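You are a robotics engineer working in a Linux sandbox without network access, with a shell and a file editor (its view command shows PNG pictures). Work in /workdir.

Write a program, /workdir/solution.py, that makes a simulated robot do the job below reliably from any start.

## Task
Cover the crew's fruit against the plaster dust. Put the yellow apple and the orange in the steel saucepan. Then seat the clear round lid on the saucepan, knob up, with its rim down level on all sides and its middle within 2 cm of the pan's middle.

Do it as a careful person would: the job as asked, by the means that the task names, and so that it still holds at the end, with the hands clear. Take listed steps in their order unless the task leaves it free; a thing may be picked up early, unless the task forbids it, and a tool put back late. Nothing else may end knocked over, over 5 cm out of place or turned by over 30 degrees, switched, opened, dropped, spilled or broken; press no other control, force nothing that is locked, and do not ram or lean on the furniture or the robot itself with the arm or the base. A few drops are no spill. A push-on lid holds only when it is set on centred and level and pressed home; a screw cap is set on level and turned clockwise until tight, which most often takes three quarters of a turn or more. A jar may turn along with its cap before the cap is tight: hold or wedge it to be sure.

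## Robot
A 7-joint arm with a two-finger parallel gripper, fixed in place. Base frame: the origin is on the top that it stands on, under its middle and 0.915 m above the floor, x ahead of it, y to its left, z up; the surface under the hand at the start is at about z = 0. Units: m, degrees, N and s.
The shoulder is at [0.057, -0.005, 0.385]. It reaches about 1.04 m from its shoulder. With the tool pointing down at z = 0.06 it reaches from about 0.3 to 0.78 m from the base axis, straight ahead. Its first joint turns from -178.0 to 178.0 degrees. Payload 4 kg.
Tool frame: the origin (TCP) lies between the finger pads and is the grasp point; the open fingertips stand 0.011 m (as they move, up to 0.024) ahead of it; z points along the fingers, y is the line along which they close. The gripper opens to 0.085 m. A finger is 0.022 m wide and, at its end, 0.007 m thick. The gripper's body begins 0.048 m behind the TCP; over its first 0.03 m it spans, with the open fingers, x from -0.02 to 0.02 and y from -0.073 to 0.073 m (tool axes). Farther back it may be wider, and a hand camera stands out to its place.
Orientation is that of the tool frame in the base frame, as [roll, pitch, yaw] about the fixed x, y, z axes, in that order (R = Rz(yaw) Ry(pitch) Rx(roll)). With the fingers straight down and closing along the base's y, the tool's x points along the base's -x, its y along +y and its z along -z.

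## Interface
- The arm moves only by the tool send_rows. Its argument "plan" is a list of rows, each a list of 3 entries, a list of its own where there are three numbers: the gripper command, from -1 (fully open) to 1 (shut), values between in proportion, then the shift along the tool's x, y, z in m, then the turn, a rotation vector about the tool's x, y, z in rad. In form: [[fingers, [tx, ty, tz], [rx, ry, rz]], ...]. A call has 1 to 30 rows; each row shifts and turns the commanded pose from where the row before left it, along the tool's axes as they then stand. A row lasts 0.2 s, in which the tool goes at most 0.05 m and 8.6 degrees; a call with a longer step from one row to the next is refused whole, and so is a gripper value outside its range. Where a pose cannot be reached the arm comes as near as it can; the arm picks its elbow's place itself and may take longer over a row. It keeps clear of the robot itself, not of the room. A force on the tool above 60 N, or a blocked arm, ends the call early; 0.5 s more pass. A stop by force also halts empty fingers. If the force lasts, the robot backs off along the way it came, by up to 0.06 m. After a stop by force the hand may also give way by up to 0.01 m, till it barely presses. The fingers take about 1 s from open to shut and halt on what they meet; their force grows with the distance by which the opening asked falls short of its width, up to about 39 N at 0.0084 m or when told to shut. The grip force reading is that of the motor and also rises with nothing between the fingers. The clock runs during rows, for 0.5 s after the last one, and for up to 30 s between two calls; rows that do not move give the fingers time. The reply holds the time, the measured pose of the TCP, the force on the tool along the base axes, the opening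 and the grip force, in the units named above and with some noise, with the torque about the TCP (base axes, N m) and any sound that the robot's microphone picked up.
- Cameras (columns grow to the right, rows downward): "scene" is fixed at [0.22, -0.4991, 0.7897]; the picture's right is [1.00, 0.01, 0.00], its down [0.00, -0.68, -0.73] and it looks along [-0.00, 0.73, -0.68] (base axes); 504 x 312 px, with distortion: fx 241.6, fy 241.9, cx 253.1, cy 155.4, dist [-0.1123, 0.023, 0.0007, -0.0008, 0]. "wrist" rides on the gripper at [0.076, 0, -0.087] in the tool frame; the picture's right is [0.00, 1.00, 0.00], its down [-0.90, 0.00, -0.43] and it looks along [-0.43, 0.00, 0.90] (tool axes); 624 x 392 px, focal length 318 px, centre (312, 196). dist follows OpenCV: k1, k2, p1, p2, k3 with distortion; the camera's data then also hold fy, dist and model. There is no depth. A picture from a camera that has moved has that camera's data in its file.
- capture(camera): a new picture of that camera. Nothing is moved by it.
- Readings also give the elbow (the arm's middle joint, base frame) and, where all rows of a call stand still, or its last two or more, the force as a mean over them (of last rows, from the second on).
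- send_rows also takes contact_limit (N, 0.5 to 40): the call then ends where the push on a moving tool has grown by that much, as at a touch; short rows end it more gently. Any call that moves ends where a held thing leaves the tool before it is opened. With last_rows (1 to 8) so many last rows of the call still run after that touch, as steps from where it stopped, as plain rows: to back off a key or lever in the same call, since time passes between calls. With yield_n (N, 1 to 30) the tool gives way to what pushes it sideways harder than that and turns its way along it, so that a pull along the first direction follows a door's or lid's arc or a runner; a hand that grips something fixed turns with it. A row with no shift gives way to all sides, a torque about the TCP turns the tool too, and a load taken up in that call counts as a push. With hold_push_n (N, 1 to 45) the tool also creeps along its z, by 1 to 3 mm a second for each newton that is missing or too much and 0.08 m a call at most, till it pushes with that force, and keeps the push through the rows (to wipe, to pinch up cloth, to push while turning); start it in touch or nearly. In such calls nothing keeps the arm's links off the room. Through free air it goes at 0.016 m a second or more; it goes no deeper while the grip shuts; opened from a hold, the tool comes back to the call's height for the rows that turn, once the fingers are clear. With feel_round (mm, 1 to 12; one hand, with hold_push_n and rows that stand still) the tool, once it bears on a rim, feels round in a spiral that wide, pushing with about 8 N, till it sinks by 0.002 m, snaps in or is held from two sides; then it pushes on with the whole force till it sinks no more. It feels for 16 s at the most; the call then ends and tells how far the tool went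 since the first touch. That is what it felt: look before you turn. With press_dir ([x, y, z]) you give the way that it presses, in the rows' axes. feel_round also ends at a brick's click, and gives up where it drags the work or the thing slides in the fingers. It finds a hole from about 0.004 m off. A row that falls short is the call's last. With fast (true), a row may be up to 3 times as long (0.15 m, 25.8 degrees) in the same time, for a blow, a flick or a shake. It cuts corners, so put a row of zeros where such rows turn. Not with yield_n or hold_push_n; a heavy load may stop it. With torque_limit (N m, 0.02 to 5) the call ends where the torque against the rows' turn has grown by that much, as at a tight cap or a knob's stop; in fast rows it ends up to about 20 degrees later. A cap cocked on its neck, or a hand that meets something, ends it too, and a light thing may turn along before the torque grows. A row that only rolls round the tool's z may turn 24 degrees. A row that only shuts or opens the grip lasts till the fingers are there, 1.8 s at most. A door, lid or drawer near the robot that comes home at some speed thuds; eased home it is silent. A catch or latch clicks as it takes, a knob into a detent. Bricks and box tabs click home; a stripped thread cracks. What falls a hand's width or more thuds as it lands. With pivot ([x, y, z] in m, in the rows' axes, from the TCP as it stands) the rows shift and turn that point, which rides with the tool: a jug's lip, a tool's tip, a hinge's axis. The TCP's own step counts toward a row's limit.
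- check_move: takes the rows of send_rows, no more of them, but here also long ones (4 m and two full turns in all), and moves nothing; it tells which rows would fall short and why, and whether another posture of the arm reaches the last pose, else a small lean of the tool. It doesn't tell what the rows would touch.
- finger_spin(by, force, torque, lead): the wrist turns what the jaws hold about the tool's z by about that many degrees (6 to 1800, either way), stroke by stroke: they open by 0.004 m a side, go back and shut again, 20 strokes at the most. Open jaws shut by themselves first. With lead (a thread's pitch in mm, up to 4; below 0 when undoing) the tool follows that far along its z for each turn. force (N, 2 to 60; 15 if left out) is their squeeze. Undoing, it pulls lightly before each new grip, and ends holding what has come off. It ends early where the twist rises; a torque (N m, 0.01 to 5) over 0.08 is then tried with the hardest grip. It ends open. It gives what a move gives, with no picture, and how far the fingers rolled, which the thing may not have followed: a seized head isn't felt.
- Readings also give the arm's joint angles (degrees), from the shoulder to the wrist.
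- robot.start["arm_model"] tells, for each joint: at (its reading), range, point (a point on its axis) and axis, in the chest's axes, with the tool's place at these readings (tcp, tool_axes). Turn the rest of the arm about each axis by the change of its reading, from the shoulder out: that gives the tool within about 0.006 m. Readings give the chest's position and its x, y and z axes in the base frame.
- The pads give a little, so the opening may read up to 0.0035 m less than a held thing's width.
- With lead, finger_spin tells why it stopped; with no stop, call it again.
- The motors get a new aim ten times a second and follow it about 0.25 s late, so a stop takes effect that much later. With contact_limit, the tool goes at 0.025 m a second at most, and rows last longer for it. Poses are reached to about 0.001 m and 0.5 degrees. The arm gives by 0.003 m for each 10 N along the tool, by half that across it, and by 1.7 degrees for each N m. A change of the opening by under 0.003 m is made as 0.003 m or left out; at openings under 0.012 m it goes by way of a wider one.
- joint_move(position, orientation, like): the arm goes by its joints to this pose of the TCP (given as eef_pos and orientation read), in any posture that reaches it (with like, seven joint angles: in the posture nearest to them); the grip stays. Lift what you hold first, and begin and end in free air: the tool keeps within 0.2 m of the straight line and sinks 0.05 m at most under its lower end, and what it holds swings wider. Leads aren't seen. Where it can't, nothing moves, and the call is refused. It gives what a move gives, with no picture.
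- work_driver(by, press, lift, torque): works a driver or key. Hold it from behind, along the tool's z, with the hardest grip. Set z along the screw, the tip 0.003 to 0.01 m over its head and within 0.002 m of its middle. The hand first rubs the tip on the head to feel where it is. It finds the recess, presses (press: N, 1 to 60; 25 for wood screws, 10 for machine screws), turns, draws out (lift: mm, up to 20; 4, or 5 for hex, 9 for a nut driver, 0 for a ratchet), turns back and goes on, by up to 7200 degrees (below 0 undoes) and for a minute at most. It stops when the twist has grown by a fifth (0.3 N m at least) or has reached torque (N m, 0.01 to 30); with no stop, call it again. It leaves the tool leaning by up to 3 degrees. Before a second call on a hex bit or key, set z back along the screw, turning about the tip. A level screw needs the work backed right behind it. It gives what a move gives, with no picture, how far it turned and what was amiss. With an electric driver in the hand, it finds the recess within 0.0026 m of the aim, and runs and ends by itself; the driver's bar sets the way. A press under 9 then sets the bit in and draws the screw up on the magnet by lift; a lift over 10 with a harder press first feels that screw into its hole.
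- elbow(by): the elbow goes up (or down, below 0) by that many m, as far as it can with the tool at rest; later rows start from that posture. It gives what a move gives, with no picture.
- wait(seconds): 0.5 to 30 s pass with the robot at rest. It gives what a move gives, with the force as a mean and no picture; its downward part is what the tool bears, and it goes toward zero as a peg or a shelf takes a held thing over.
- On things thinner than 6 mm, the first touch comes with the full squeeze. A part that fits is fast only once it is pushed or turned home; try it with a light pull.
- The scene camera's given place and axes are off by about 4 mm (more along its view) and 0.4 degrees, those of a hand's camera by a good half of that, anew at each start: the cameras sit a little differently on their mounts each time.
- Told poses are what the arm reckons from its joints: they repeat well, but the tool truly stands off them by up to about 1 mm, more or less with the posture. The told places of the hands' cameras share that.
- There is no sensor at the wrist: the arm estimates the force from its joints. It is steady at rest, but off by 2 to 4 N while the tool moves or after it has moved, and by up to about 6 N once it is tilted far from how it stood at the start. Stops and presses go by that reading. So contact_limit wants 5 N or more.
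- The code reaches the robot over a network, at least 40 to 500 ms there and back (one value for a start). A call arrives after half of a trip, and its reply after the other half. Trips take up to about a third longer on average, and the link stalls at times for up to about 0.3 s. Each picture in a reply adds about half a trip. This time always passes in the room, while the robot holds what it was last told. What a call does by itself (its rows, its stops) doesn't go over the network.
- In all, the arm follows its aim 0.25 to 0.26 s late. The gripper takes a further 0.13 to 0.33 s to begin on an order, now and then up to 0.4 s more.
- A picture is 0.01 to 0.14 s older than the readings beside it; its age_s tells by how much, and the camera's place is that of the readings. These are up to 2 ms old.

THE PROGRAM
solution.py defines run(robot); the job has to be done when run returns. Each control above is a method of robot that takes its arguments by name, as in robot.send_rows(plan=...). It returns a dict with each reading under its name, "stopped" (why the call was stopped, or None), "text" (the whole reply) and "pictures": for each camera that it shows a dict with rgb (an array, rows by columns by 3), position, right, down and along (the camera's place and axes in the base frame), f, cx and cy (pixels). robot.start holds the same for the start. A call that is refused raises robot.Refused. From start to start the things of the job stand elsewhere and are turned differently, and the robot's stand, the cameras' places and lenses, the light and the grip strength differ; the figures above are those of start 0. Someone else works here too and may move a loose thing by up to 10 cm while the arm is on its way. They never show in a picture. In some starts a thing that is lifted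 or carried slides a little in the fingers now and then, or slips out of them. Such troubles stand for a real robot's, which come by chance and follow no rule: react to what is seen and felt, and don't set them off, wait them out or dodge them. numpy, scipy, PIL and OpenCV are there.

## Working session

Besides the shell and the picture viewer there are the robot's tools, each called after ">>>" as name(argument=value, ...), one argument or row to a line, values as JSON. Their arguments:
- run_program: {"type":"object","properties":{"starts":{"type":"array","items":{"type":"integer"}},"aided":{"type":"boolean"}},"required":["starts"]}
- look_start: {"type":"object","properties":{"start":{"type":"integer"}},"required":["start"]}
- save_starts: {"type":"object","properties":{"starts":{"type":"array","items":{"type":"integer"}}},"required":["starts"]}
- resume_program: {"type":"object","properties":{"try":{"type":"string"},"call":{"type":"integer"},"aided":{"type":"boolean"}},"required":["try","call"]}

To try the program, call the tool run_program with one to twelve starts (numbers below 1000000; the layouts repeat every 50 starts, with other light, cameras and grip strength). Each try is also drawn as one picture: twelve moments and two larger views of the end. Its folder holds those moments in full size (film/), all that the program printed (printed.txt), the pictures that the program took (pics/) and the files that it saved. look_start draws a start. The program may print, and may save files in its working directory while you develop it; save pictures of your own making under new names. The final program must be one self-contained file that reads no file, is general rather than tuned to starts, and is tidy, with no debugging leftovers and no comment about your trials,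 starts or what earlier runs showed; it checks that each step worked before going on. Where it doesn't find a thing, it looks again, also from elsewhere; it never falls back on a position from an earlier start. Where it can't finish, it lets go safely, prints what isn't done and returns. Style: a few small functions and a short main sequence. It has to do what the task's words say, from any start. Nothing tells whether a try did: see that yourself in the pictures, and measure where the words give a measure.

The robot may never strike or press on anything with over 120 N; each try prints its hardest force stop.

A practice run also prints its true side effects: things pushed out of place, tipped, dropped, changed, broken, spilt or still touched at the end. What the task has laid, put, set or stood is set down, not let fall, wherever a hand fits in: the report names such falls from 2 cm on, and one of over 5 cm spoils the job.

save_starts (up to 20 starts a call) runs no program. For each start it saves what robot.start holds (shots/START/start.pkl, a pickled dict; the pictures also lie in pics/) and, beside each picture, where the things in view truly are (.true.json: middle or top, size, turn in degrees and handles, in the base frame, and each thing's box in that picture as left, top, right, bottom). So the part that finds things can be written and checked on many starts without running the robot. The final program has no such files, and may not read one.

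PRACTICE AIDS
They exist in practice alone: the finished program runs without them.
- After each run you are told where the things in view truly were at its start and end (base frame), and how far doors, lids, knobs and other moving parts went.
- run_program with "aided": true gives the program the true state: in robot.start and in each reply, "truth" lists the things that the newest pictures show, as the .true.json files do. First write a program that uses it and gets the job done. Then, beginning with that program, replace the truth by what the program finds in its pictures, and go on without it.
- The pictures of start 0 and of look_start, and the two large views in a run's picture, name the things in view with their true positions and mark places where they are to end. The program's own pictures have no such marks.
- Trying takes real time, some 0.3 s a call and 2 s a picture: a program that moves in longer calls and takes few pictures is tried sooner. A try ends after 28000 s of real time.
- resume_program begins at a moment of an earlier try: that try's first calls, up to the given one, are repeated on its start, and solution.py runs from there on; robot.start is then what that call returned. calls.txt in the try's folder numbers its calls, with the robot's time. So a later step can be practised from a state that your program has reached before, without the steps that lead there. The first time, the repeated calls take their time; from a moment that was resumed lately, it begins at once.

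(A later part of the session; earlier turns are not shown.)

>>> run_program(
  starts=[5,0,3,4,6,8,9,10,11,14,15,16],
  aided=true,
)

```text
start 5: the program ran to its end; ended at 203 s after 111 calls; force stops 0; side effects: none; picture: runs/012_start5/film.png
truly, at the start (base frame, m): apple middle [0.966, 0.103, 0.033], turned 21.0 degrees; saucepan top [0.4, 0.0, 0.005], turned 0.0 degrees; orange middle [0.94, -0.073, 0.036], turned 28.0 degrees; saucepan lid middle [0.64, 0.02, 0.029], turned 180.0 degrees; saucepan middle [0.483, 0.0, 0.049], turned 0.0 degrees
truly, at the end (base frame, m): apple middle [0.397, -0.035, 0.038], turned -71.0 degrees; orange middle [0.399, 0.038, 0.041], turned 122.0 degrees; saucepan lid middle [0.4, -0.001, 0.115], turned 176.0 degrees; saucepan middle [0.483, 0.0, 0.049], turned 0.0 degrees; cordless driver direction switch middle [0.388, -0.23, 0.222], slid to 0.0 (shut 0.0, open 0.012); cordless driver chuck middle [0.496, -0.23, 0.19], turned to -0.0 degrees (shut 0.0, open 360.0); cordless driver middle [0.409, -0.23, 0.131], turned -90.0 degrees; cordless driver trigger middle [0.43, -0.23, 0.142], slid to -0.0 (shut 0.0, open 0.007); cordless drill middle [0.23, -0.209, 0.131], turned 180.0 degrees; nine-volt battery middle [0.515, -0.15, 0.023], turned -90.0 degrees; battery pack middle [0.414, -0.23, 0.023], turned -90.0 degrees; nine-volt battery middle [0.515, -0.205, 0.023], turned -90.0 degrees; cordless drill chuck middle [0.23, -0.298, 0.19], turned to -0.0 degrees (shut 0.0, open 360.0); battery tester button middle [0.6, -0.16, 0.027], slid to -0.0 (shut 0.0, open 0.003); battery pack middle [0.23, -0.214, 0.023], turned 180.0 degrees; nine-volt battery middle [0.515, -0.26, 0.023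], turned -90.0 degrees
truly, parts that move: cordless driver chuck turns from 0 (shut) to 360 (open) degrees: -0 at the start, -0 to -0 on the way, -0 at the end; cordless driver direction switch slides from 0 (shut) to 12 (open) mm: 0 at the start, 0 to 0 on the way, 0 at the end; battery tester button slides from 0 (shut) to 3 (open) mm: -0 at the start, -0 to -0 on the way, -0 at the end; cordless driver trigger slides from 0 (shut) to 7 (open) mm: -0 at the start, -0 to -0 on the way, -0 at the end; monoxide alarm test button slides from 0 (shut) to 3 (open) mm: -0 at the start, -0 to -0 on the way, -0 at the end; smoke alarm test button slides from 0 (shut) to 3 (open) mm: -0 at the start, -0 to -0 on the way, -0 at the end; work light head turns from 0 (shut) to 60 (open) degrees: 0 at the start, 0 to 0 on the way, 0 at the end; cordless drill chuck turns from 0 (shut) to 360 (open) degrees: -0 at the start, -0 to -0 on the way, -0 at the end
Done: the apple and the orange are in the saucepan and the lid is seated.

start 0: the program ran to its end; ended at 222 s after 137 calls; force stops 0; side effects: none; picture: runs/012_start0/film.png
truly, at the start (base frame, m): apple middle [0.857, 0.081, 0.033], turned 122.0 degrees; saucepan top [0.4, 0.0, 0.005], turned 0.0 degrees; orange middle [0.98, 0.086, 0.036], turned 103.0 degrees; saucepan lid middle [0.64, 0.02, 0.029], turned -180.0 degrees; saucepan middle [0.483, 0.0, 0.049], turned 0.0 degrees; cordless driver chuck middle [0.497, -0.23, 0.19], turned to -0.0 degrees (shut 0.0, open 360.0); cordless driver direction switch middle [0.388, -0.23, 0.222], slid to 0.0 (shut 0.0, open 0.012); cordless driver middle [0.409, -0.23, 0.131], turned -90.0 degrees; nine-volt battery middle [0.515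, -0.15, 0.023], turned -90.0 degrees; battery tester button middle [0.6, -0.16, 0.027], slid to -0.0 (shut 0.0, open 0.003); cordless drill direction switch middle [0.23, -0.188, 0.222], slid to 0.0 (shut 0.0, open 0.012); nine-volt battery middle [0.515, -0.205, 0.023], turned -90.0 degrees; battery tester middle [0.6, -0.2, 0.014], turned -180.0 degrees; battery pack middle [0.414, -0.23, 0.023], turned -90.0 degrees; cordless drill middle [0.23, -0.209, 0.131], turned -180.0 degrees; monoxide alarm test button middle [0.74, -0.182, 0.039], slid to -0.0 (shut 0.0, open 0.003)
truly, at the end (base frame, m): apple middle [0.399, 0.04, 0.038], turned -153.0 degrees; orange middle [0.4, -0.043, 0.042], turned 7.0 degrees; saucepan lid middle [0.4, -0.001, 0.115], turned -179.0 degrees; saucepan middle [0.483, 0.0, 0.049], turned 0.0 degrees; cordless driver direction switch middle [0.388, -0.23, 0.222], slid to 0.0 (shut 0.0, open 0.012); cordless drill direction switch middle [0.23, -0.188, 0.222], slid to 0.0 (shut 0.0, open 0.012); cordless driver middle [0.409, -0.23, 0.131], turned -90.0 degrees; cordless driver chuck middle [0.497, -0.23, 0.19], turned to -0.0 degrees (shut 0.0, open 360.0); cordless driver trigger middle [0.43, -0.23, 0.142], slid to -0.0 (shut 0.0, open 0.007); cordless drill middle [0.23, -0.209, 0.131], turned -180.0 degrees; nine-volt battery middle [0.515, -0.15, 0.023], turned -90.0 degrees; battery pack middle [0.414, -0.23, 0.023], turned -90.0 degrees; nine-volt battery middle [0.515, -0.205, 0.023], turned -90.0 degrees; battery tester button middle [0.6, -0.16, 0.027], slid to -0.0 (shut 0.0, open 0.003); cordless drill chuck middle [0.23, -0.298, 0.19], turned to -0.0 degrees (shut 0.0, open 360.0); battery pack middle [0.23, -0.214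, 0.023], turned -180.0 degrees
truly, parts that move: cordless driver chuck turns from 0 (shut) to 360 (open) degrees: -0 at the start, -0 to -0 on the way, -0 at the end; cordless driver direction switch slides from 0 (shut) to 12 (open) mm: 0 at the start, 0 to 0 on the way, 0 at the end; battery tester button slides from 0 (shut) to 3 (open) mm: -0 at the start, -0 to -0 on the way, -0 at the end; cordless drill direction switch slides from 0 (shut) to 12 (open) mm: 0 at the start, 0 to 0 on the way, 0 at the end; monoxide alarm test button slides from 0 (shut) to 3 (open) mm: -0 at the start, -0 to -0 on the way, -0 at the end; cordless driver trigger slides from 0 (shut) to 7 (open) mm: -0 at the start, -0 to -0 on the way, -0 at the end; cordless drill chuck turns from 0 (shut) to 360 (open) degrees: -0 at the start, -0 to -0 on the way, -0 at the end; smoke alarm test button slides from 0 (shut) to 3 (open) mm: -0 at the start, -0 to -0 on the way, -0 at the end
Done: the apple and the orange are in the saucepan and the lid is seated.

start 3: the program ran to its end; ended at 270 s after 193 calls; force stops 0; side effects: none; picture: runs/012_start3/film.png
truly, at the start (base frame, m): apple middle [0.791, 0.072, 0.033], turned 99.0 degrees; saucepan top [0.4, 0.0, 0.005], turned 0.0 degrees; orange middle [0.871, -0.057, 0.036], turned 99.0 degrees; saucepan lid middle [0.64, 0.02, 0.029], turned 180.0 degrees; cordless driver chuck middle [0.496, -0.23, 0.19], turned to -0.0 degrees (shut 0.0, open 360.0); saucepan middle [0.483, 0.0, 0.049], turned 0.0 degrees; cordless driver direction switch middle [0.388, -0.23, 0.222], slid to 0.0 (shut 0.0, open 0.012); cordless driver middle [0.409, -0.23, 0.131], turned -90.0 degrees; nine-volt battery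 middle [0.515, -0.15, 0.023], turned -90.0 degrees; battery tester button middle [0.6, -0.16, 0.027], slid to -0.0 (shut 0.0, open 0.003); nine-volt battery middle [0.515, -0.205, 0.023], turned -90.0 degrees; battery tester middle [0.6, -0.2, 0.014], turned 180.0 degrees; monoxide alarm test button middle [0.74, -0.182, 0.039], slid to -0.0 (shut 0.0, open 0.003)
truly, at the end (base frame, m): apple middle [0.402, 0.038, 0.038], turned -175.0 degrees; orange middle [0.394, -0.04, 0.041], turned 6.0 degrees; saucepan lid middle [0.401, -0.001, 0.116], turned 176.0 degrees; saucepan middle [0.484, -0.002, 0.049], turned -1.0 degrees; cordless driver direction switch middle [0.388, -0.23, 0.222], slid to 0.0 (shut 0.0, open 0.012); cordless driver chuck middle [0.496, -0.23, 0.19], turned to -0.0 degrees (shut 0.0, open 360.0); cordless driver middle [0.409, -0.23, 0.131], turned -90.0 degrees; cordless driver trigger middle [0.43, -0.23, 0.142], slid to -0.0 (shut 0.0, open 0.007); cordless drill middle [0.23, -0.209, 0.131], turned 180.0 degrees; nine-volt battery middle [0.515, -0.15, 0.023], turned -90.0 degrees; nine-volt battery middle [0.515, -0.205, 0.023], turned -90.0 degrees; battery pack middle [0.414, -0.23, 0.023], turned -90.0 degrees; battery tester button middle [0.6, -0.16, 0.027], slid to -0.0 (shut 0.0, open 0.003); cordless drill chuck middle [0.23, -0.298, 0.19], turned to -0.0 degrees (shut 0.0, open 360.0); battery pack middle [0.23, -0.214, 0.023], turned 180.0 degrees; battery tester middle [0.6, -0.2, 0.014], turned 180.0 degrees
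truly, parts that move: cordless driver chuck turns from 0 (shut) to 360 (open) degrees: -0 at the start, -0 to -0 on the way, -0 at the end; cordless driver direction switch slides from 0 (shut) to 12 (open) mm: 0 at the start, 0 to 0 on the way, 0 at the end; battery tester button slides from 0 (shut) to 3 (open) mm: -0 at the start, -0 to -0 on the way, -0 at the end; monoxide alarm test button slides from 0 (shut) to 3 (open) mm: -0 at the start, -0 to -0 on the way, -0 at the end; cordless driver trigger slides from 0 (shut) to 7 (open) mm: -0 at the start, -0 to -0 on the way, -0 at the end; smoke alarm test button slides from 0 (shut) to 3 (open) mm: -0 at the start, -0 to -0 on the way, -0 at the end; work light head turns from 0 (shut) to 60 (open) degrees: 0 at the start, 0 to 0 on the way, 0 at the end; cordless drill trigger slides from 0 (shut) to 7 (open) mm: -0 at the start, -0 to -0 on the way, -0 at the end
Done: the apple and the orange are in the saucepan and the lid is seated.

start 4: the program ran to its end; ended at 174 s after 111 calls; force stops 0; side effects: none; picture: runs/012_start4/film.png
truly, at the start (base frame, m): apple middle [0.854, 0.087, 0.033], turned -114.0 degrees; saucepan top [0.4, 0.0, 0.005], turned 0.0 degrees; orange middle [0.907, -0.041, 0.036], turned 36.0 degrees; saucepan lid middle [0.64, 0.02, 0.029], turned 180.0 degrees; saucepan middle [0.483, 0.0, 0.049], turned 0.0 degrees
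truly, at the end (base frame, m): apple middle [0.401, 0.039, 0.038], turned -30.0 degrees; orange middle [0.4, -0.042, 0.041], turned -52.0 degrees; saucepan lid middle [0.401, -0.001, 0.116], turned 180.0 degrees; saucepan middle [0.483, 0.0, 0.049], turned 0.0 degrees; cordless driver direction switch middle [0.388, -0.23, 0.222], slid to 0.0 (shut 0.0, open 0.012); cordless drill direction switch middle [0.23, -0.188, 0.222], slid to 0.0 (shut 0.0, open 0.012); cordless driver chuck middle [0.496, -0.23, 0.19], turned to -0.0 degrees (shut 0.0, open 360.0); cordless driver middle [0.409, -0.23, 0.131], turned -90.0 degrees; cordless driver trigger middle [0.43, -0.23, 0.142], slid to -0.0 (shut 0.0, open 0.007); cordless drill middle [0.23, -0.209, 0.131], turned 180.0 degrees; nine-volt battery middle [0.515, -0.15, 0.023], turned -90.0 degrees; nine-volt battery middle [0.515, -0.205, 0.023], turned -90.0 degrees; battery pack middle [0.414, -0.23, 0.023], turned -90.0 degrees; battery tester button middle [0.6, -0.16, 0.027], slid to -0.0 (shut 0.0, open 0.003); cordless drill chuck middle [0.23, -0.298, 0.19], turned to -0.0 degrees (shut 0.0, open 360.0); battery pack middle [0.23, -0.214, 0.023], turned 180.0 degrees
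truly, parts that move: cordless driver chuck turns from 0 (shut) to 360 (open) degrees: -0 at the start, -0 to -0 on the way, -0 at the end; cordless driver direction switch slides from 0 (shut) to 12 (open) mm: 0 at the start, 0 to 0 on the way, 0 at the end; cordless drill direction switch slides from 0 (shut) to 12 (open) mm: 0 at the start, 0 to 0 on the way, 0 at the end; battery tester button slides from 0 (shut) to 3 (open) mm: -0 at the start, -0 to -0 on the way, -0 at the end; cordless driver trigger slides from 0 (shut) to 7 (open) mm: -0 at the start, -0 to -0 on the way, -0 at the end; cordless drill chuck turns from 0 (shut) to 360 (open) degrees: -0 at the start, -0 to -0 on the way, -0 at the end; monoxide alarm test button slides from 0 (shut) to 3 (open) mm: -0 at the start, -0 to -0 on the way, -0 at the end; smoke alarm test button slides from 0 (shut) to 3 (open) mm: -0 at the start, -0 to -0 on the way, -0 at the end
Done: the apple and the orange are in the saucepan and the lid is seated.

start 6: the program ran to its end; ended at 280 s after 168 calls; force stops 0; side effects: none; picture: runs/012_start6/film.png
truly, at the start (base frame, m): apple middle [0.93, -0.021, 0.033], turned 64.0 degrees; saucepan top [0.4, 0.0, 0.005], turned 0.0 degrees; orange middle [0.79, 0.088, 0.036], turned -166.0 degrees; saucepan lid middle [0.64, 0.02, 0.029], turned 180.0 degrees; saucepan middle [0.483, 0.0, 0.049], turned 0.0 degrees
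truly, at the end (base frame, m): apple middle [0.402, -0.037, 0.038], turned -23.0 degrees; orange middle [0.396, 0.04, 0.041], turned -72.0 degrees; saucepan lid middle [0.399, -0.001, 0.115], turned -180.0 degrees; saucepan middle [0.483, 0.0, 0.049], turned 0.0 degrees; cordless driver direction switch middle [0.388, -0.23, 0.222], slid to 0.0 (shut 0.0, open 0.012); cordless drill direction switch middle [0.23, -0.188, 0.222], slid to 0.0 (shut 0.0, open 0.012); cordless driver chuck middle [0.496, -0.23, 0.19], turned to -0.0 degrees (shut 0.0, open 360.0); cordless driver middle [0.409, -0.23, 0.131], turned -90.0 degrees; cordless driver trigger middle [0.43, -0.23, 0.142], slid to -0.0 (shut 0.0, open 0.007); cordless drill middle [0.23, -0.209, 0.131], turned 180.0 degrees; nine-volt battery middle [0.515, -0.15, 0.023], turned -90.0 degrees; cordless drill trigger middle [0.23, -0.23, 0.142], slid to -0.0 (shut 0.0, open 0.007); nine-volt battery middle [0.515, -0.205, 0.023], turned -90.0 degrees; battery pack middle [0.414, -0.23, 0.023], turned -90.0 degrees; battery tester button middle [0.6, -0.16, 0.027], slid to -0.0 (shut 0.0, open 0.003); cordless drill chuck middle [0.23, -0.298, 0.19], turned to -0.0 degrees (shut 0.0, open 360.0)
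truly, parts that move: cordless driver chuck turns from 0 (shut) to 360 (open) degrees: -0 at the start, -0 to -0 on the way, -0 at the end; cordless driver direction switch slides from 0 (shut) to 12 (open) mm: 0 at the start, 0 to 0 on the way, 0 at the end; cordless drill direction switch slides from 0 (shut) to 12 (open) mm: 0 at the start, 0 to 0 on the way, 0 at the end; battery tester button slides from 0 (shut) to 3 (open) mm: -0 at the start, -0 to -0 on the way, -0 at the end; cordless driver trigger slides from 0 (shut) to 7 (open) mm: -0 at the start, -0 to -0 on the way, -0 at the end; monoxide alarm test button slides from 0 (shut) to 3 (open) mm: -0 at the start, -0 to -0 on the way, -0 at the end; smoke alarm test button slides from 0 (shut) to 3 (open) mm: -0 at the start, -0 to -0 on the way, -0 at the end; work light head turns from 0 (shut) to 60 (open) degrees: 0 at the start, 0 to 0 on the way, 0 at the end
Done: the apple and the orange are in the saucepan and the lid is seated.

start 8: the program ran to its end; ended at 173 s after 111 calls; force stops 0; side effects: none; picture: runs/012_start8/film.png
truly, at the start (base frame, m): apple middle [0.852, 0.059, 0.033], turned -55.0 degrees; saucepan top [0.4, 0.0, 0.005], turned 0.0 degrees; orange middle [0.898, -0.08, 0.036], turned -32.0 degrees; saucepan lid middle [0.64, 0.02, 0.029], turned 180.0 degrees; saucepan middle [0.483, 0.0, 0.049], turned 0.0 degrees; cordless driver direction switch middle [0.388, -0.23, 0.222], slid to 0.0 (shut 0.0, open 0.012); cordless drill direction switch middle [0.23, -0.188, 0.222], slid to 0.0 (shut 0.0, open 0.012); cordless driver chuck middle [0.496, -0.23, 0.19], turned to -0.0 degrees (shut 0.0, open 360.0)
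truly, at the end (base frame, m): apple middle [0.4, 0.042, 0.038], turned 30.0 degrees; orange middle [0.398, -0.039, 0.041], turned -118.0 degrees; saucepan lid middle [0.401, -0.001, 0.115], turned -180.0 degrees; saucepan middle [0.483, 0.0, 0.049], turned 0.0 degrees; cordless driver direction switch middle [0.388, -0.23, 0.222], slid to 0.0 (shut 0.0, open 0.012); cordless drill direction switch middle [0.23, -0.188, 0.222], slid to 0.0 (shut 0.0, open 0.012); cordless driver chuck middle [0.496, -0.23, 0.19], turned to -0.0 degrees (shut 0.0, open 360.0); cordless driver middle [0.409, -0.23, 0.131], turned -90.0 degrees; cordless driver trigger middle [0.43, -0.23, 0.142], slid to -0.0 (shut 0.0, open 0.007); cordless drill middle [0.23, -0.209, 0.131], turned 180.0 degrees; nine-volt battery middle [0.515, -0.15, 0.023], turned -90.0 degrees; nine-volt battery middle [0.515, -0.205, 0.023], turned -90.0 degrees; battery pack middle [0.414, -0.23, 0.023], turned -90.0 degrees; battery tester button middle [0.6, -0.16, 0.027], slid to -0.0 (shut 0.0, open 0.003); cordless drill chuck middle [0.23, -0.298, 0.19], turned to -0.0 degrees (shut 0.0, open 360.0); battery pack middle [0.23, -0.214, 0.023], turned 180.0 degrees
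truly, parts that move: cordless driver direction switch slides from 0 (shut) to 12 (open) mm: 0 at the start, 0 to 0 on the way, 0 at the end; cordless drill direction switch slides from 0 (shut) to 12 (open) mm: 0 at the start, 0 to 0 on the way, 0 at the end; cordless driver chuck turns from 0 (shut) to 360 (open) degrees: -0 at the start, -0 to -0 on the way, -0 at the end; battery tester button slides from 0 (shut) to 3 (open) mm: -0 at the start, -0 to -0 on the way, -0 at the end; cordless driver trigger slides from 0 (shut) to 7 (open) mm: -0 at the start, -0 to -0 on the way, -0 at the end; cordless drill chuck turns from 0 (shut) to 360 (open) degrees: -0 at the start, -0 to -0 on the way, -0 at the end; monoxide alarm test button slides from 0 (shut) to 3 (open) mm: -0 at the start, -0 to -0 on the way, -0 at the end; smoke alarm test button slides from 0 (shut) to 3 (open) mm: -0 at the start, -0 to -0 on the way, -0 at the end
Done: the apple and the orange are in the saucepan and the lid is seated.

start 9: the program ran to its end; ended at 219 s after 131 calls; force stops 0; side effects: none; picture: runs/012_start9/film.png
truly, at the start (base frame, m): apple middle [0.809, -0.035, 0.033], turned -171.0 degrees; saucepan top [0.4, 0.0, 0.005], turned 0.0 degrees; orange middle [1.006, -0.015, 0.036], turned -172.0 degrees; saucepan lid middle [0.64, 0.02, 0.029], turned 180.0 degrees; cordless driver direction switch middle [0.388, -0.23, 0.222], slid to 0.0 (shut 0.0, open 0.012); cordless driver chuck middle [0.496, -0.23, 0.19], turned to -0.0 degrees (shut 0.0, open 360.0); cordless driver middle [0.409, -0.23, 0.131], turned -90.0 degrees; cordless drill chuck middle [0.23, -0.298, 0.19], turned to -0.0 degrees (shut 0.0, open 360.0);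 cordless drill middle [0.23, -0.209, 0.131], turned 180.0 degrees; loose hinge screw middle [0.505, -0.375, 0.036], slid to 0.0002 (shut 0.0, open 0.014); nine-volt battery middle [0.515, -0.26, 0.023], turned -90.0 degrees; battery pack middle [0.414, -0.23, 0.023], turned -90.0 degrees; nine-volt battery middle [0.515, -0.205, 0.023], turned -90.0 degrees; nine-volt battery middle [0.515, -0.15, 0.023], turned -90.0 degrees; spare cabinet door middle [0.38, -0.465, 0.013], turned 180.0 degrees; battery tester middle [0.6, -0.2, 0.014], turned 180.0 degrees
truly, at the end (base frame, m): apple middle [0.399, 0.04, 0.038], turned -77.0 degrees; orange middle [0.404, -0.042, 0.043], turned 109.0 degrees; saucepan lid middle [0.4, 0.0, 0.115], turned 180.0 degrees; saucepan middle [0.483, 0.0, 0.049], turned 0.0 degrees; cordless driver direction switch middle [0.388, -0.23, 0.222], slid to 0.0 (shut 0.0, open 0.012); cordless driver chuck middle [0.496, -0.23, 0.19], turned to -0.0 degrees (shut 0.0, open 360.0); cordless driver middle [0.409, -0.23, 0.131], turned -90.0 degrees; cordless driver trigger middle [0.43, -0.23, 0.142], slid to -0.0 (shut 0.0, open 0.007); cordless drill middle [0.23, -0.209, 0.131], turned 180.0 degrees; nine-volt battery middle [0.515, -0.15, 0.023], turned -90.0 degrees; nine-volt battery middle [0.515, -0.205, 0.023], turned -90.0 degrees; battery pack middle [0.414, -0.23, 0.023], turned -90.0 degrees; battery tester button middle [0.6, -0.16, 0.027], slid to -0.0 (shut 0.0, open 0.003); cordless drill chuck middle [0.23, -0.298, 0.19], turned to -0.0 degrees (shut 0.0, open 360.0); battery pack middle [0.23, -0.214, 0.023], turned 180.0 degrees; battery tester middle [0.6, -0.2, 0.014], turned 180.0 degrees
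truly, parts that move: cordless driver direction switch slides from 0 (shut) to 12 (open) mm: 0 at the start, 0 to 0 on the way, 0 at the end; cordless driver chuck turns from 0 (shut) to 360 (open) degrees: -0 at the start, -0 to -0 on the way, -0 at the end; cordless drill chuck turns from 0 (shut) to 360 (open) degrees: -0 at the start, -0 to -0 on the way, -0 at the end; loose hinge screw slides from 0 (shut) to 14 (open) mm: 0.2 at the start, 0.2 to 0.2 on the way, 0.2 at the end; cordless driver trigger slides from 0 (shut) to 7 (open) mm: -0 at the start, -0 to -0 on the way, -0 at the end; battery tester button slides from 0 (shut) to 3 (open) mm: -0 at the start, -0 to -0 on the way, -0 at the end; monoxide alarm test button slides from 0 (shut) to 3 (open) mm: -0 at the start, -0 to -0 on the way, -0 at the end; smoke alarm test button slides from 0 (shut) to 3 (open) mm: -0 at the start, -0 to -0 on the way, -0 at the end
Done: the apple and the orange are in the saucepan and the lid is seated.

start 10: the program ran to its end; ended at 178 s after 111 calls; force stops 0; side effects: none; picture: runs/012_start10/film.png
truly, at the start (base frame, m): apple middle [0.985, 0.053, 0.033], turned 158.0 degrees; saucepan top [0.4, 0.0, 0.005], turned 0.0 degrees; orange middle [0.84, 0.109, 0.036], turned -8.0 degrees; saucepan lid middle [0.64, 0.02, 0.029], turned 180.0 degrees; saucepan middle [0.483, 0.0, 0.049], turned 0.0 degrees
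truly, at the end (base frame, m): apple middle [0.401, -0.03, 0.038], turned 64.0 degrees; orange middle [0.399, 0.041, 0.041], turned 74.0 degrees; saucepan lid middle [0.4, -0.001, 0.115], turned 180.0 degrees; saucepan middle [0.483, 0.0, 0.049], turned 0.0 degrees; cordless driver direction switch middle [0.388, -0.23, 0.222], slid to 0.0 (shut 0.0, open 0.012); cordless drill direction switch middle [0.23, -0.188, 0.222], slid to 0.0 (shut 0.0, open 0.012); cordless driver chuck middle [0.496, -0.23, 0.19], turned to -0.0 degrees (shut 0.0, open 360.0); cordless driver middle [0.409, -0.23, 0.131], turned -90.0 degrees; cordless driver trigger middle [0.43, -0.23, 0.142], slid to -0.0 (shut 0.0, open 0.007); cordless drill middle [0.23, -0.209, 0.131], turned 180.0 degrees; nine-volt battery middle [0.515, -0.15, 0.023], turned -90.0 degrees; nine-volt battery middle [0.515, -0.205, 0.023], turned -90.0 degrees; battery pack middle [0.414, -0.23, 0.023], turned -90.0 degrees; battery tester button middle [0.6, -0.16, 0.027], slid to -0.0 (shut 0.0, open 0.003); cordless drill chuck middle [0.23, -0.298, 0.19], turned to -0.0 degrees (shut 0.0, open 360.0); battery pack middle [0.23, -0.214, 0.023], turned 180.0 degrees
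truly, parts that move: cordless driver chuck turns from 0 (shut) to 360 (open) degrees: -0 at the start, -0 to -0 on the way, -0 at the end; cordless driver direction switch slides from 0 (shut) to 12 (open) mm: 0 at the start, 0 to 0 on the way, 0 at the end; cordless drill direction switch slides from 0 (shut) to 12 (open) mm: 0 at the start, 0 to 0 on the way, 0 at the end; battery tester button slides from 0 (shut) to 3 (open) mm: -0 at the start, -0 to -0 on the way, -0 at the end; cordless driver trigger slides from 0 (shut) to 7 (open) mm: -0 at the start, -0 to -0 on the way, -0 at the end; monoxide alarm test button slides from 0 (shut) to 3 (open) mm: -0 at the start, -0 to -0 on the way, -0 at the end; smoke alarm test button slides from 0 (shut) to 3 (open) mm: -0 at the start, -0 to -0 on the way, -0 at the end; cordless drill chuck turns from 0 (shut) to 360 (open) degrees: -0 at the start, -0 to -0 on the way, -0 at the end
Done: the apple and the orange are in the saucepan and the lid is seated.

start 11: the program ran to its end; ended at 202 s after 131 calls; force stops 0; side effects: none; picture: runs/012_start11/film.png
truly, at the start (base frame, m): apple middle [0.994, 0.107, 0.033], turned -113.0 degrees; saucepan top [0.4, 0.0, 0.005], turned 0.0 degrees; orange middle [0.984, -0.039, 0.036], turned 70.0 degrees; saucepan lid middle [0.64, 0.02, 0.029], turned 180.0 degrees; saucepan middle [0.483, 0.0, 0.049], turned 0.0 degrees; cordless driver chuck middle [0.496, -0.23, 0.19], turned to -0.0 degrees (shut 0.0, open 360.0); nine-volt battery middle [0.515, -0.15, 0.023], turned -90.0 degrees; cordless driver trigger middle [0.43, -0.23, 0.142], slid to -0.0 (shut 0.0, open 0.007); battery tester button middle [0.6, -0.16, 0.027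], slid to -0.0 (shut 0.0, open 0.003); cordless driver middle [0.409, -0.23, 0.131], turned -90.0 degrees
truly, at the end (base frame, m): apple middle [0.395, -0.032, 0.043], turned 150.0 degrees; orange middle [0.403, 0.044, 0.042], turned 165.0 degrees; saucepan lid middle [0.4, -0.001, 0.116], turned 180.0 degrees; saucepan middle [0.483, 0.0, 0.049], turned 0.0 degrees; cordless driver direction switch middle [0.388, -0.23, 0.222], slid to 0.0 (shut 0.0, open 0.012); cordless drill direction switch middle [0.23, -0.188, 0.222], slid to 0.0 (shut 0.0, open 0.012); cordless driver chuck middle [0.496, -0.23, 0.19], turned to -0.0 degrees (shut 0.0, open 360.0); cordless driver middle [0.409, -0.23, 0.131], turned -90.0 degrees; cordless driver trigger middle [0.43, -0.23, 0.142], slid to -0.0 (shut 0.0, open 0.007); cordless drill middle [0.23, -0.209, 0.131], turned 180.0 degrees; nine-volt battery middle [0.515, -0.15, 0.023], turned -90.0 degrees; nine-volt battery middle [0.515, -0.205, 0.023], turned -90.0 degrees; battery pack middle [0.414, -0.23, 0.023], turned -90.0 degrees; battery tester button middle [0.6, -0.16, 0.027], slid to -0.0 (shut 0.0, open 0.003); cordless drill chuck middle [0.23, -0.298, 0.19], turned to -0.0 degrees (shut 0.0, open 360.0); battery pack middle [0.23, -0.214, 0.023], turned 180.0 degrees
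truly, parts that move: cordless driver chuck turns from 0 (shut) to 360 (open) degrees: -0 at the start, -0 to -0 on the way, -0 at the end; cordless driver trigger slides from 0 (shut) to 7 (open) mm: -0 at the start, -0 to -0 on the way, -0 at the end; battery tester button slides from 0 (shut) to 3 (open) mm: -0 at the start, -0 to -0 on the way, -0 at the end; cordless drill direction switch slides from 0 (shut) to 12 (open) mm: 0 at the start, 0 to 0 on the way, 0 at the end; cordless driver direction switch slides from 0 (shut) to 12 (open) mm: 0 at the start, 0 to 0 on the way, 0 at the end; cordless drill chuck turns from 0 (shut) to 360 (open) degrees: -0 at the start, -0 to -0 on the way, -0 at the end; monoxide alarm test button slides from 0 (shut) to 3 (open) mm: -0 at the start, -0 to -0 on the way, -0 at the end; smoke alarm test button slides from 0 (shut) to 3 (open) mm: -0 at the start, -0 to -0 on the way, -0 at the end
Done: the apple and the orange are in the saucepan and the lid is seated.

start 14: the program ran to its end; ended at 170 s after 111 calls; force stops 0; side effects: none; picture: runs/012_start14/film.png
truly, at the start (base frame, m): apple middle [0.977, -0.054, 0.033], turned -89.0 degrees; saucepan top [0.4, 0.0, 0.005], turned 0.0 degrees; orange middle [0.936, 0.051, 0.036], turned -35.0 degrees; saucepan lid middle [0.64, 0.02, 0.029], turned 180.0 degrees; cordless driver direction switch middle [0.388, -0.23, 0.222], slid to 0.0 (shut 0.0, open 0.012); cordless driver chuck middle [0.496, -0.23, 0.19], turned to -0.0 degrees (shut 0.0, open 360.0); cordless drill chuck middle [0.23, -0.298, 0.19], turned to -0.0 degrees (shut 0.0, open 360.0); cordless driver middle [0.409, -0.23, 0.131], turned -90.0 degrees;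 cordless driver trigger middle [0.43, -0.23, 0.142], slid to -0.0 (shut 0.0, open 0.007); cordless drill direction switch middle [0.23, -0.188, 0.222], slid to 0.0 (shut 0.0, open 0.012); cordless drill middle [0.23, -0.209, 0.131], turned 180.0 degrees; loose hinge screw middle [0.505, -0.375, 0.036], slid to 0.0002 (shut 0.0, open 0.014); spare cabinet door middle [0.38, -0.465, 0.013], turned 180.0 degrees; battery pack middle [0.414, -0.23, 0.023], turned -90.0 degrees; nine-volt battery middle [0.515, -0.26, 0.023], turned -90.0 degrees; ochre tint pump middle [0.11, -0.568, 0.238], slid to -0.0 (shut 0.0, open 0.025)
truly, at the end (base frame, m): apple middle [0.398, -0.038, 0.038], turned -179.0 degrees; orange middle [0.4, 0.038, 0.041], turned 51.0 degrees; saucepan lid middle [0.4, -0.001, 0.115], turned -180.0 degrees; saucepan middle [0.483, 0.0, 0.049], turned 0.0 degrees; cordless driver direction switch middle [0.388, -0.23, 0.222], slid to 0.0 (shut 0.0, open 0.012); cordless drill direction switch middle [0.23, -0.188, 0.222], slid to 0.0 (shut 0.0, open 0.012); cordless driver chuck middle [0.496, -0.23, 0.19], turned to -0.0 degrees (shut 0.0, open 360.0); cordless driver middle [0.409, -0.23, 0.131], turned -90.0 degrees; cordless driver trigger middle [0.43, -0.23, 0.142], slid to -0.0 (shut 0.0, open 0.007); cordless drill middle [0.23, -0.209, 0.131], turned 180.0 degrees; nine-volt battery middle [0.515, -0.15, 0.023], turned -90.0 degrees; nine-volt battery middle [0.515, -0.205, 0.023], turned -90.0 degrees; battery pack middle [0.414, -0.23, 0.023], turned -90.0 degrees; battery tester button middle [0.6, -0.16, 0.027], slid to -0.0 (shut 0.0, open 0.003); cordless drill chuck middle [0.23, -0.298, 0.19], turned to -0.0 degrees (shut 0.0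, open 360.0); battery pack middle [0.23, -0.214, 0.023], turned 180.0 degrees
truly, parts that move: cordless driver direction switch slides from 0 (shut) to 12 (open) mm: 0 at the start, 0 to 0 on the way, 0 at the end; cordless driver chuck turns from 0 (shut) to 360 (open) degrees: -0 at the start, -0 to -0 on the way, -0 at the end; cordless drill chuck turns from 0 (shut) to 360 (open) degrees: -0 at the start, -0 to -0 on the way, -0 at the end; cordless driver trigger slides from 0 (shut) to 7 (open) mm: -0 at the start, -0 to -0 on the way, -0 at the end; cordless drill direction switch slides from 0 (shut) to 12 (open) mm: 0 at the start, 0 to 0 on the way, 0 at the end; loose hinge screw slides from 0 (shut) to 14 (open) mm: 0.2 at the start, 0.2 to 0.2 on the way, 0.2 at the end; ochre tint pump slides from 0 (shut) to 25 (open) mm: -0 at the start, -0 to -0 on the way, -0 at the end; battery tester button slides from 0 (shut) to 3 (open) mm: -0 at the start, -0 to -0 on the way, -0 at the end
Done: the apple and the orange are in the saucepan and the lid is seated.

start 15: the program ran to its end; ended at 176 s after 111 calls; force stops 0; side effects: none; picture: runs/012_start15/film.png
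truly, at the start (base frame, m): apple middle [0.93, 0.014, 0.033], turned 62.0 degrees; orange middle [0.82, -0.05, 0.036], turned 180.0 degrees; saucepan lid middle [0.64, 0.02, 0.029], turned 180.0 degrees; cordless driver chuck middle [0.496, -0.23, 0.19], turned to -0.0 degrees (shut 0.0, open 360.0); cordless driver trigger middle [0.43, -0.23, 0.142], slid to -0.0 (shut 0.0, open 0.007); cordless driver middle [0.409, -0.23, 0.131], turned -90.0 degrees; nine-volt battery middle [0.515, -0.15, 0.023], turned -90.0 degrees; nine-volt battery middle [0.515, -0.205, 0.023], turned -90.0 degrees; battery tester button middle [0.6, -0.16, 0.027], slid to -0.0 (shut 0.0, open 0.003); cordless drill direction switch middle [0.23, -0.188, 0.222], slid to 0.0 (shut 0.0, open 0.012); nine-volt battery middle [0.515, -0.26, 0.023], turned -90.0 degrees; battery tester middle [0.6, -0.2, 0.014], turned 180.0 degrees; battery pack middle [0.414, -0.23, 0.023], turned -90.0 degrees; saucepan middle [0.483, 0.0, 0.049], turned 0.0 degrees; cordless drill middle [0.23, -0.209, 0.131], turned 180.0 degrees; monoxide alarm test button middle [0.74, -0.182, 0.039], slid to -0.0 (shut 0.0, open 0.003)
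truly, at the end (base frame, m): apple middle [0.399, -0.037, 0.038], turned -30.0 degrees; orange middle [0.4, 0.04, 0.041], turned -86.0 degrees; saucepan lid middle [0.401, 0.0, 0.115], turned 180.0 degrees; saucepan middle [0.483, 0.0, 0.049], turned 0.0 degrees; cordless driver direction switch middle [0.388, -0.23, 0.222], slid to 0.0 (shut 0.0, open 0.012); cordless drill direction switch middle [0.23, -0.188, 0.222], slid to 0.0 (shut 0.0, open 0.012); cordless driver chuck middle [0.496, -0.23, 0.19], turned to -0.0 degrees (shut 0.0, open 360.0); cordless driver middle [0.409, -0.23, 0.131], turned -90.0 degrees; cordless driver trigger middle [0.43, -0.23, 0.142], slid to -0.0 (shut 0.0, open 0.007); cordless drill middle [0.23, -0.209, 0.131], turned 180.0 degrees; nine-volt battery middle [0.515, -0.15, 0.023], turned -90.0 degrees; nine-volt battery middle [0.515, -0.205, 0.023], turned -90.0 degrees; battery pack middle [0.414, -0.23, 0.023], turned -90.0 degrees; battery tester button middle [0.6, -0.16, 0.027], slid to -0.0 (shut 0.0, open 0.003); cordless drill chuck middle [0.23, -0.298, 0.19], turned to -0.0 degrees (shut 0.0, open 360.0); battery pack middle [0.23, -0.214, 0.023], turned 180.0 degrees
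truly, parts that move: cordless driver chuck turns from 0 (shut) to 360 (open) degrees: -0 at the start, -0 to -0 on the way, -0 at the end; cordless driver trigger slides from 0 (shut) to 7 (open) mm: -0 at the start, -0 to -0 on the way, -0 at the end; battery tester button slides from 0 (shut) to 3 (open) mm: -0 at the start, -0 to -0 on the way, -0 at the end; cordless drill direction switch slides from 0 (shut) to 12 (open) mm: 0 at the start, 0 to 0 on the way, 0 at the end; monoxide alarm test button slides from 0 (shut) to 3 (open) mm: -0 at the start, -0 to -0 on the way, -0 at the end; cordless driver direction switch slides from 0 (shut) to 12 (open) mm: 0 at the start, 0 to 0 on the way, 0 at the end; smoke alarm test button slides from 0 (shut) to 3 (open) mm: -0 at the start, -0 to -0 on the way, -0 at the end; work light head turns from 0 (shut) to 60 (open) degrees: 0 at the start, 0 to 0 on the way, 0 at the end
Done: the apple and the orange are in the saucepan and the lid is seated.

start 16: the program ran to its end; ended at 254 s after 162 calls; force stops 0; side effects: none; picture: runs/012_start16/film.png
truly, at the start (base frame, m): apple middle [0.848, 0.067, 0.033], turned -4.0 degrees; saucepan top [0.4, 0.0, 0.005], turned 0.0 degrees; orange middle [0.987, -0.033, 0.036], turned -87.0 degrees; saucepan lid middle [0.64, 0.02, 0.029], turned 180.0 degrees; cordless driver direction switch middle [0.388, -0.23, 0.222], slid to 0.0 (shut 0.0, open 0.012); cordless driver chuck middle [0.496, -0.23, 0.19], turned to -0.0 degrees (shut 0.0, open 360.0); cordless driver middle [0.409, -0.23, 0.131], turned -90.0 degrees; cordless driver trigger middle [0.43, -0.23, 0.142], slid to -0.0 (shut 0.0, open 0.007); cordless drill middle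 [0.23, -0.209, 0.131], turned 180.0 degrees; battery pack middle [0.414, -0.23, 0.023], turned -90.0 degrees; nine-volt battery middle [0.515, -0.26, 0.023], turned -90.0 degrees; loose hinge screw middle [0.505, -0.375, 0.036], slid to 0.0002 (shut 0.0, open 0.014); nine-volt battery middle [0.515, -0.205, 0.023], turned -90.0 degrees; nine-volt battery middle [0.515, -0.15, 0.023], turned -90.0 degrees; battery tester button middle [0.6, -0.16, 0.027], slid to -0.0 (shut 0.0, open 0.003); battery tester middle [0.6, -0.2, 0.014], turned 180.0 degrees
truly, at the end (base frame, m): apple middle [0.401, 0.037, 0.038], turned 76.0 degrees; orange middle [0.395, -0.038, 0.043], turned -179.0 degrees; saucepan lid middle [0.4, -0.002, 0.116], turned -174.0 degrees; saucepan middle [0.484, -0.002, 0.049], turned -1.0 degrees; cordless driver direction switch middle [0.388, -0.23, 0.222], slid to 0.0 (shut 0.0, open 0.012); cordless drill direction switch middle [0.23, -0.188, 0.222], slid to 0.0 (shut 0.0, open 0.012); cordless driver middle [0.409, -0.23, 0.131], turned -90.0 degrees; cordless driver chuck middle [0.496, -0.23, 0.19], turned to -0.0 degrees (shut 0.0, open 360.0); cordless driver trigger middle [0.43, -0.23, 0.142], slid to -0.0 (shut 0.0, open 0.007); cordless drill middle [0.23, -0.209, 0.131], turned 180.0 degrees; nine-volt battery middle [0.515, -0.15, 0.023], turned -90.0 degrees; nine-volt battery middle [0.515, -0.205, 0.023], turned -90.0 degrees; battery pack middle [0.414, -0.23, 0.023], turned -90.0 degrees; battery tester button middle [0.6, -0.16, 0.027], slid to -0.0 (shut 0.0, open 0.003); cordless drill chuck middle [0.23, -0.298, 0.19], turned to -0.0 degrees (shut 0.0, open 360.0); battery pack middle [0.23, -0.214, 0.023], turned 180.0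 degrees
truly, parts that move: cordless driver direction switch slides from 0 (shut) to 12 (open) mm: 0 at the start, 0 to 0 on the way, 0 at the end; cordless driver chuck turns from 0 (shut) to 360 (open) degrees: -0 at the start, -0 to -0 on the way, -0 at the end; cordless driver trigger slides from 0 (shut) to 7 (open) mm: -0 at the start, -0 to -0 on the way, -0 at the end; loose hinge screw slides from 0 (shut) to 14 (open) mm: 0.2 at the start, 0.2 to 0.2 on the way, 0.2 at the end; battery tester button slides from 0 (shut) to 3 (open) mm: -0 at the start, -0 to -0 on the way, -0 at the end; monoxide alarm test button slides from 0 (shut) to 3 (open) mm: -0 at the start, -0 to -0 on the way, -0 at the end; smoke alarm test button slides from 0 (shut) to 3 (open) mm: -0 at the start, -0 to -0 on the way, -0 at the end; work light head turns from 0 (shut) to 60 (open) degrees: 0 at the start, 0 to 0 on the way, 0 at the end
Done: the apple and the orange are in the saucepan and the lid is seated.
```

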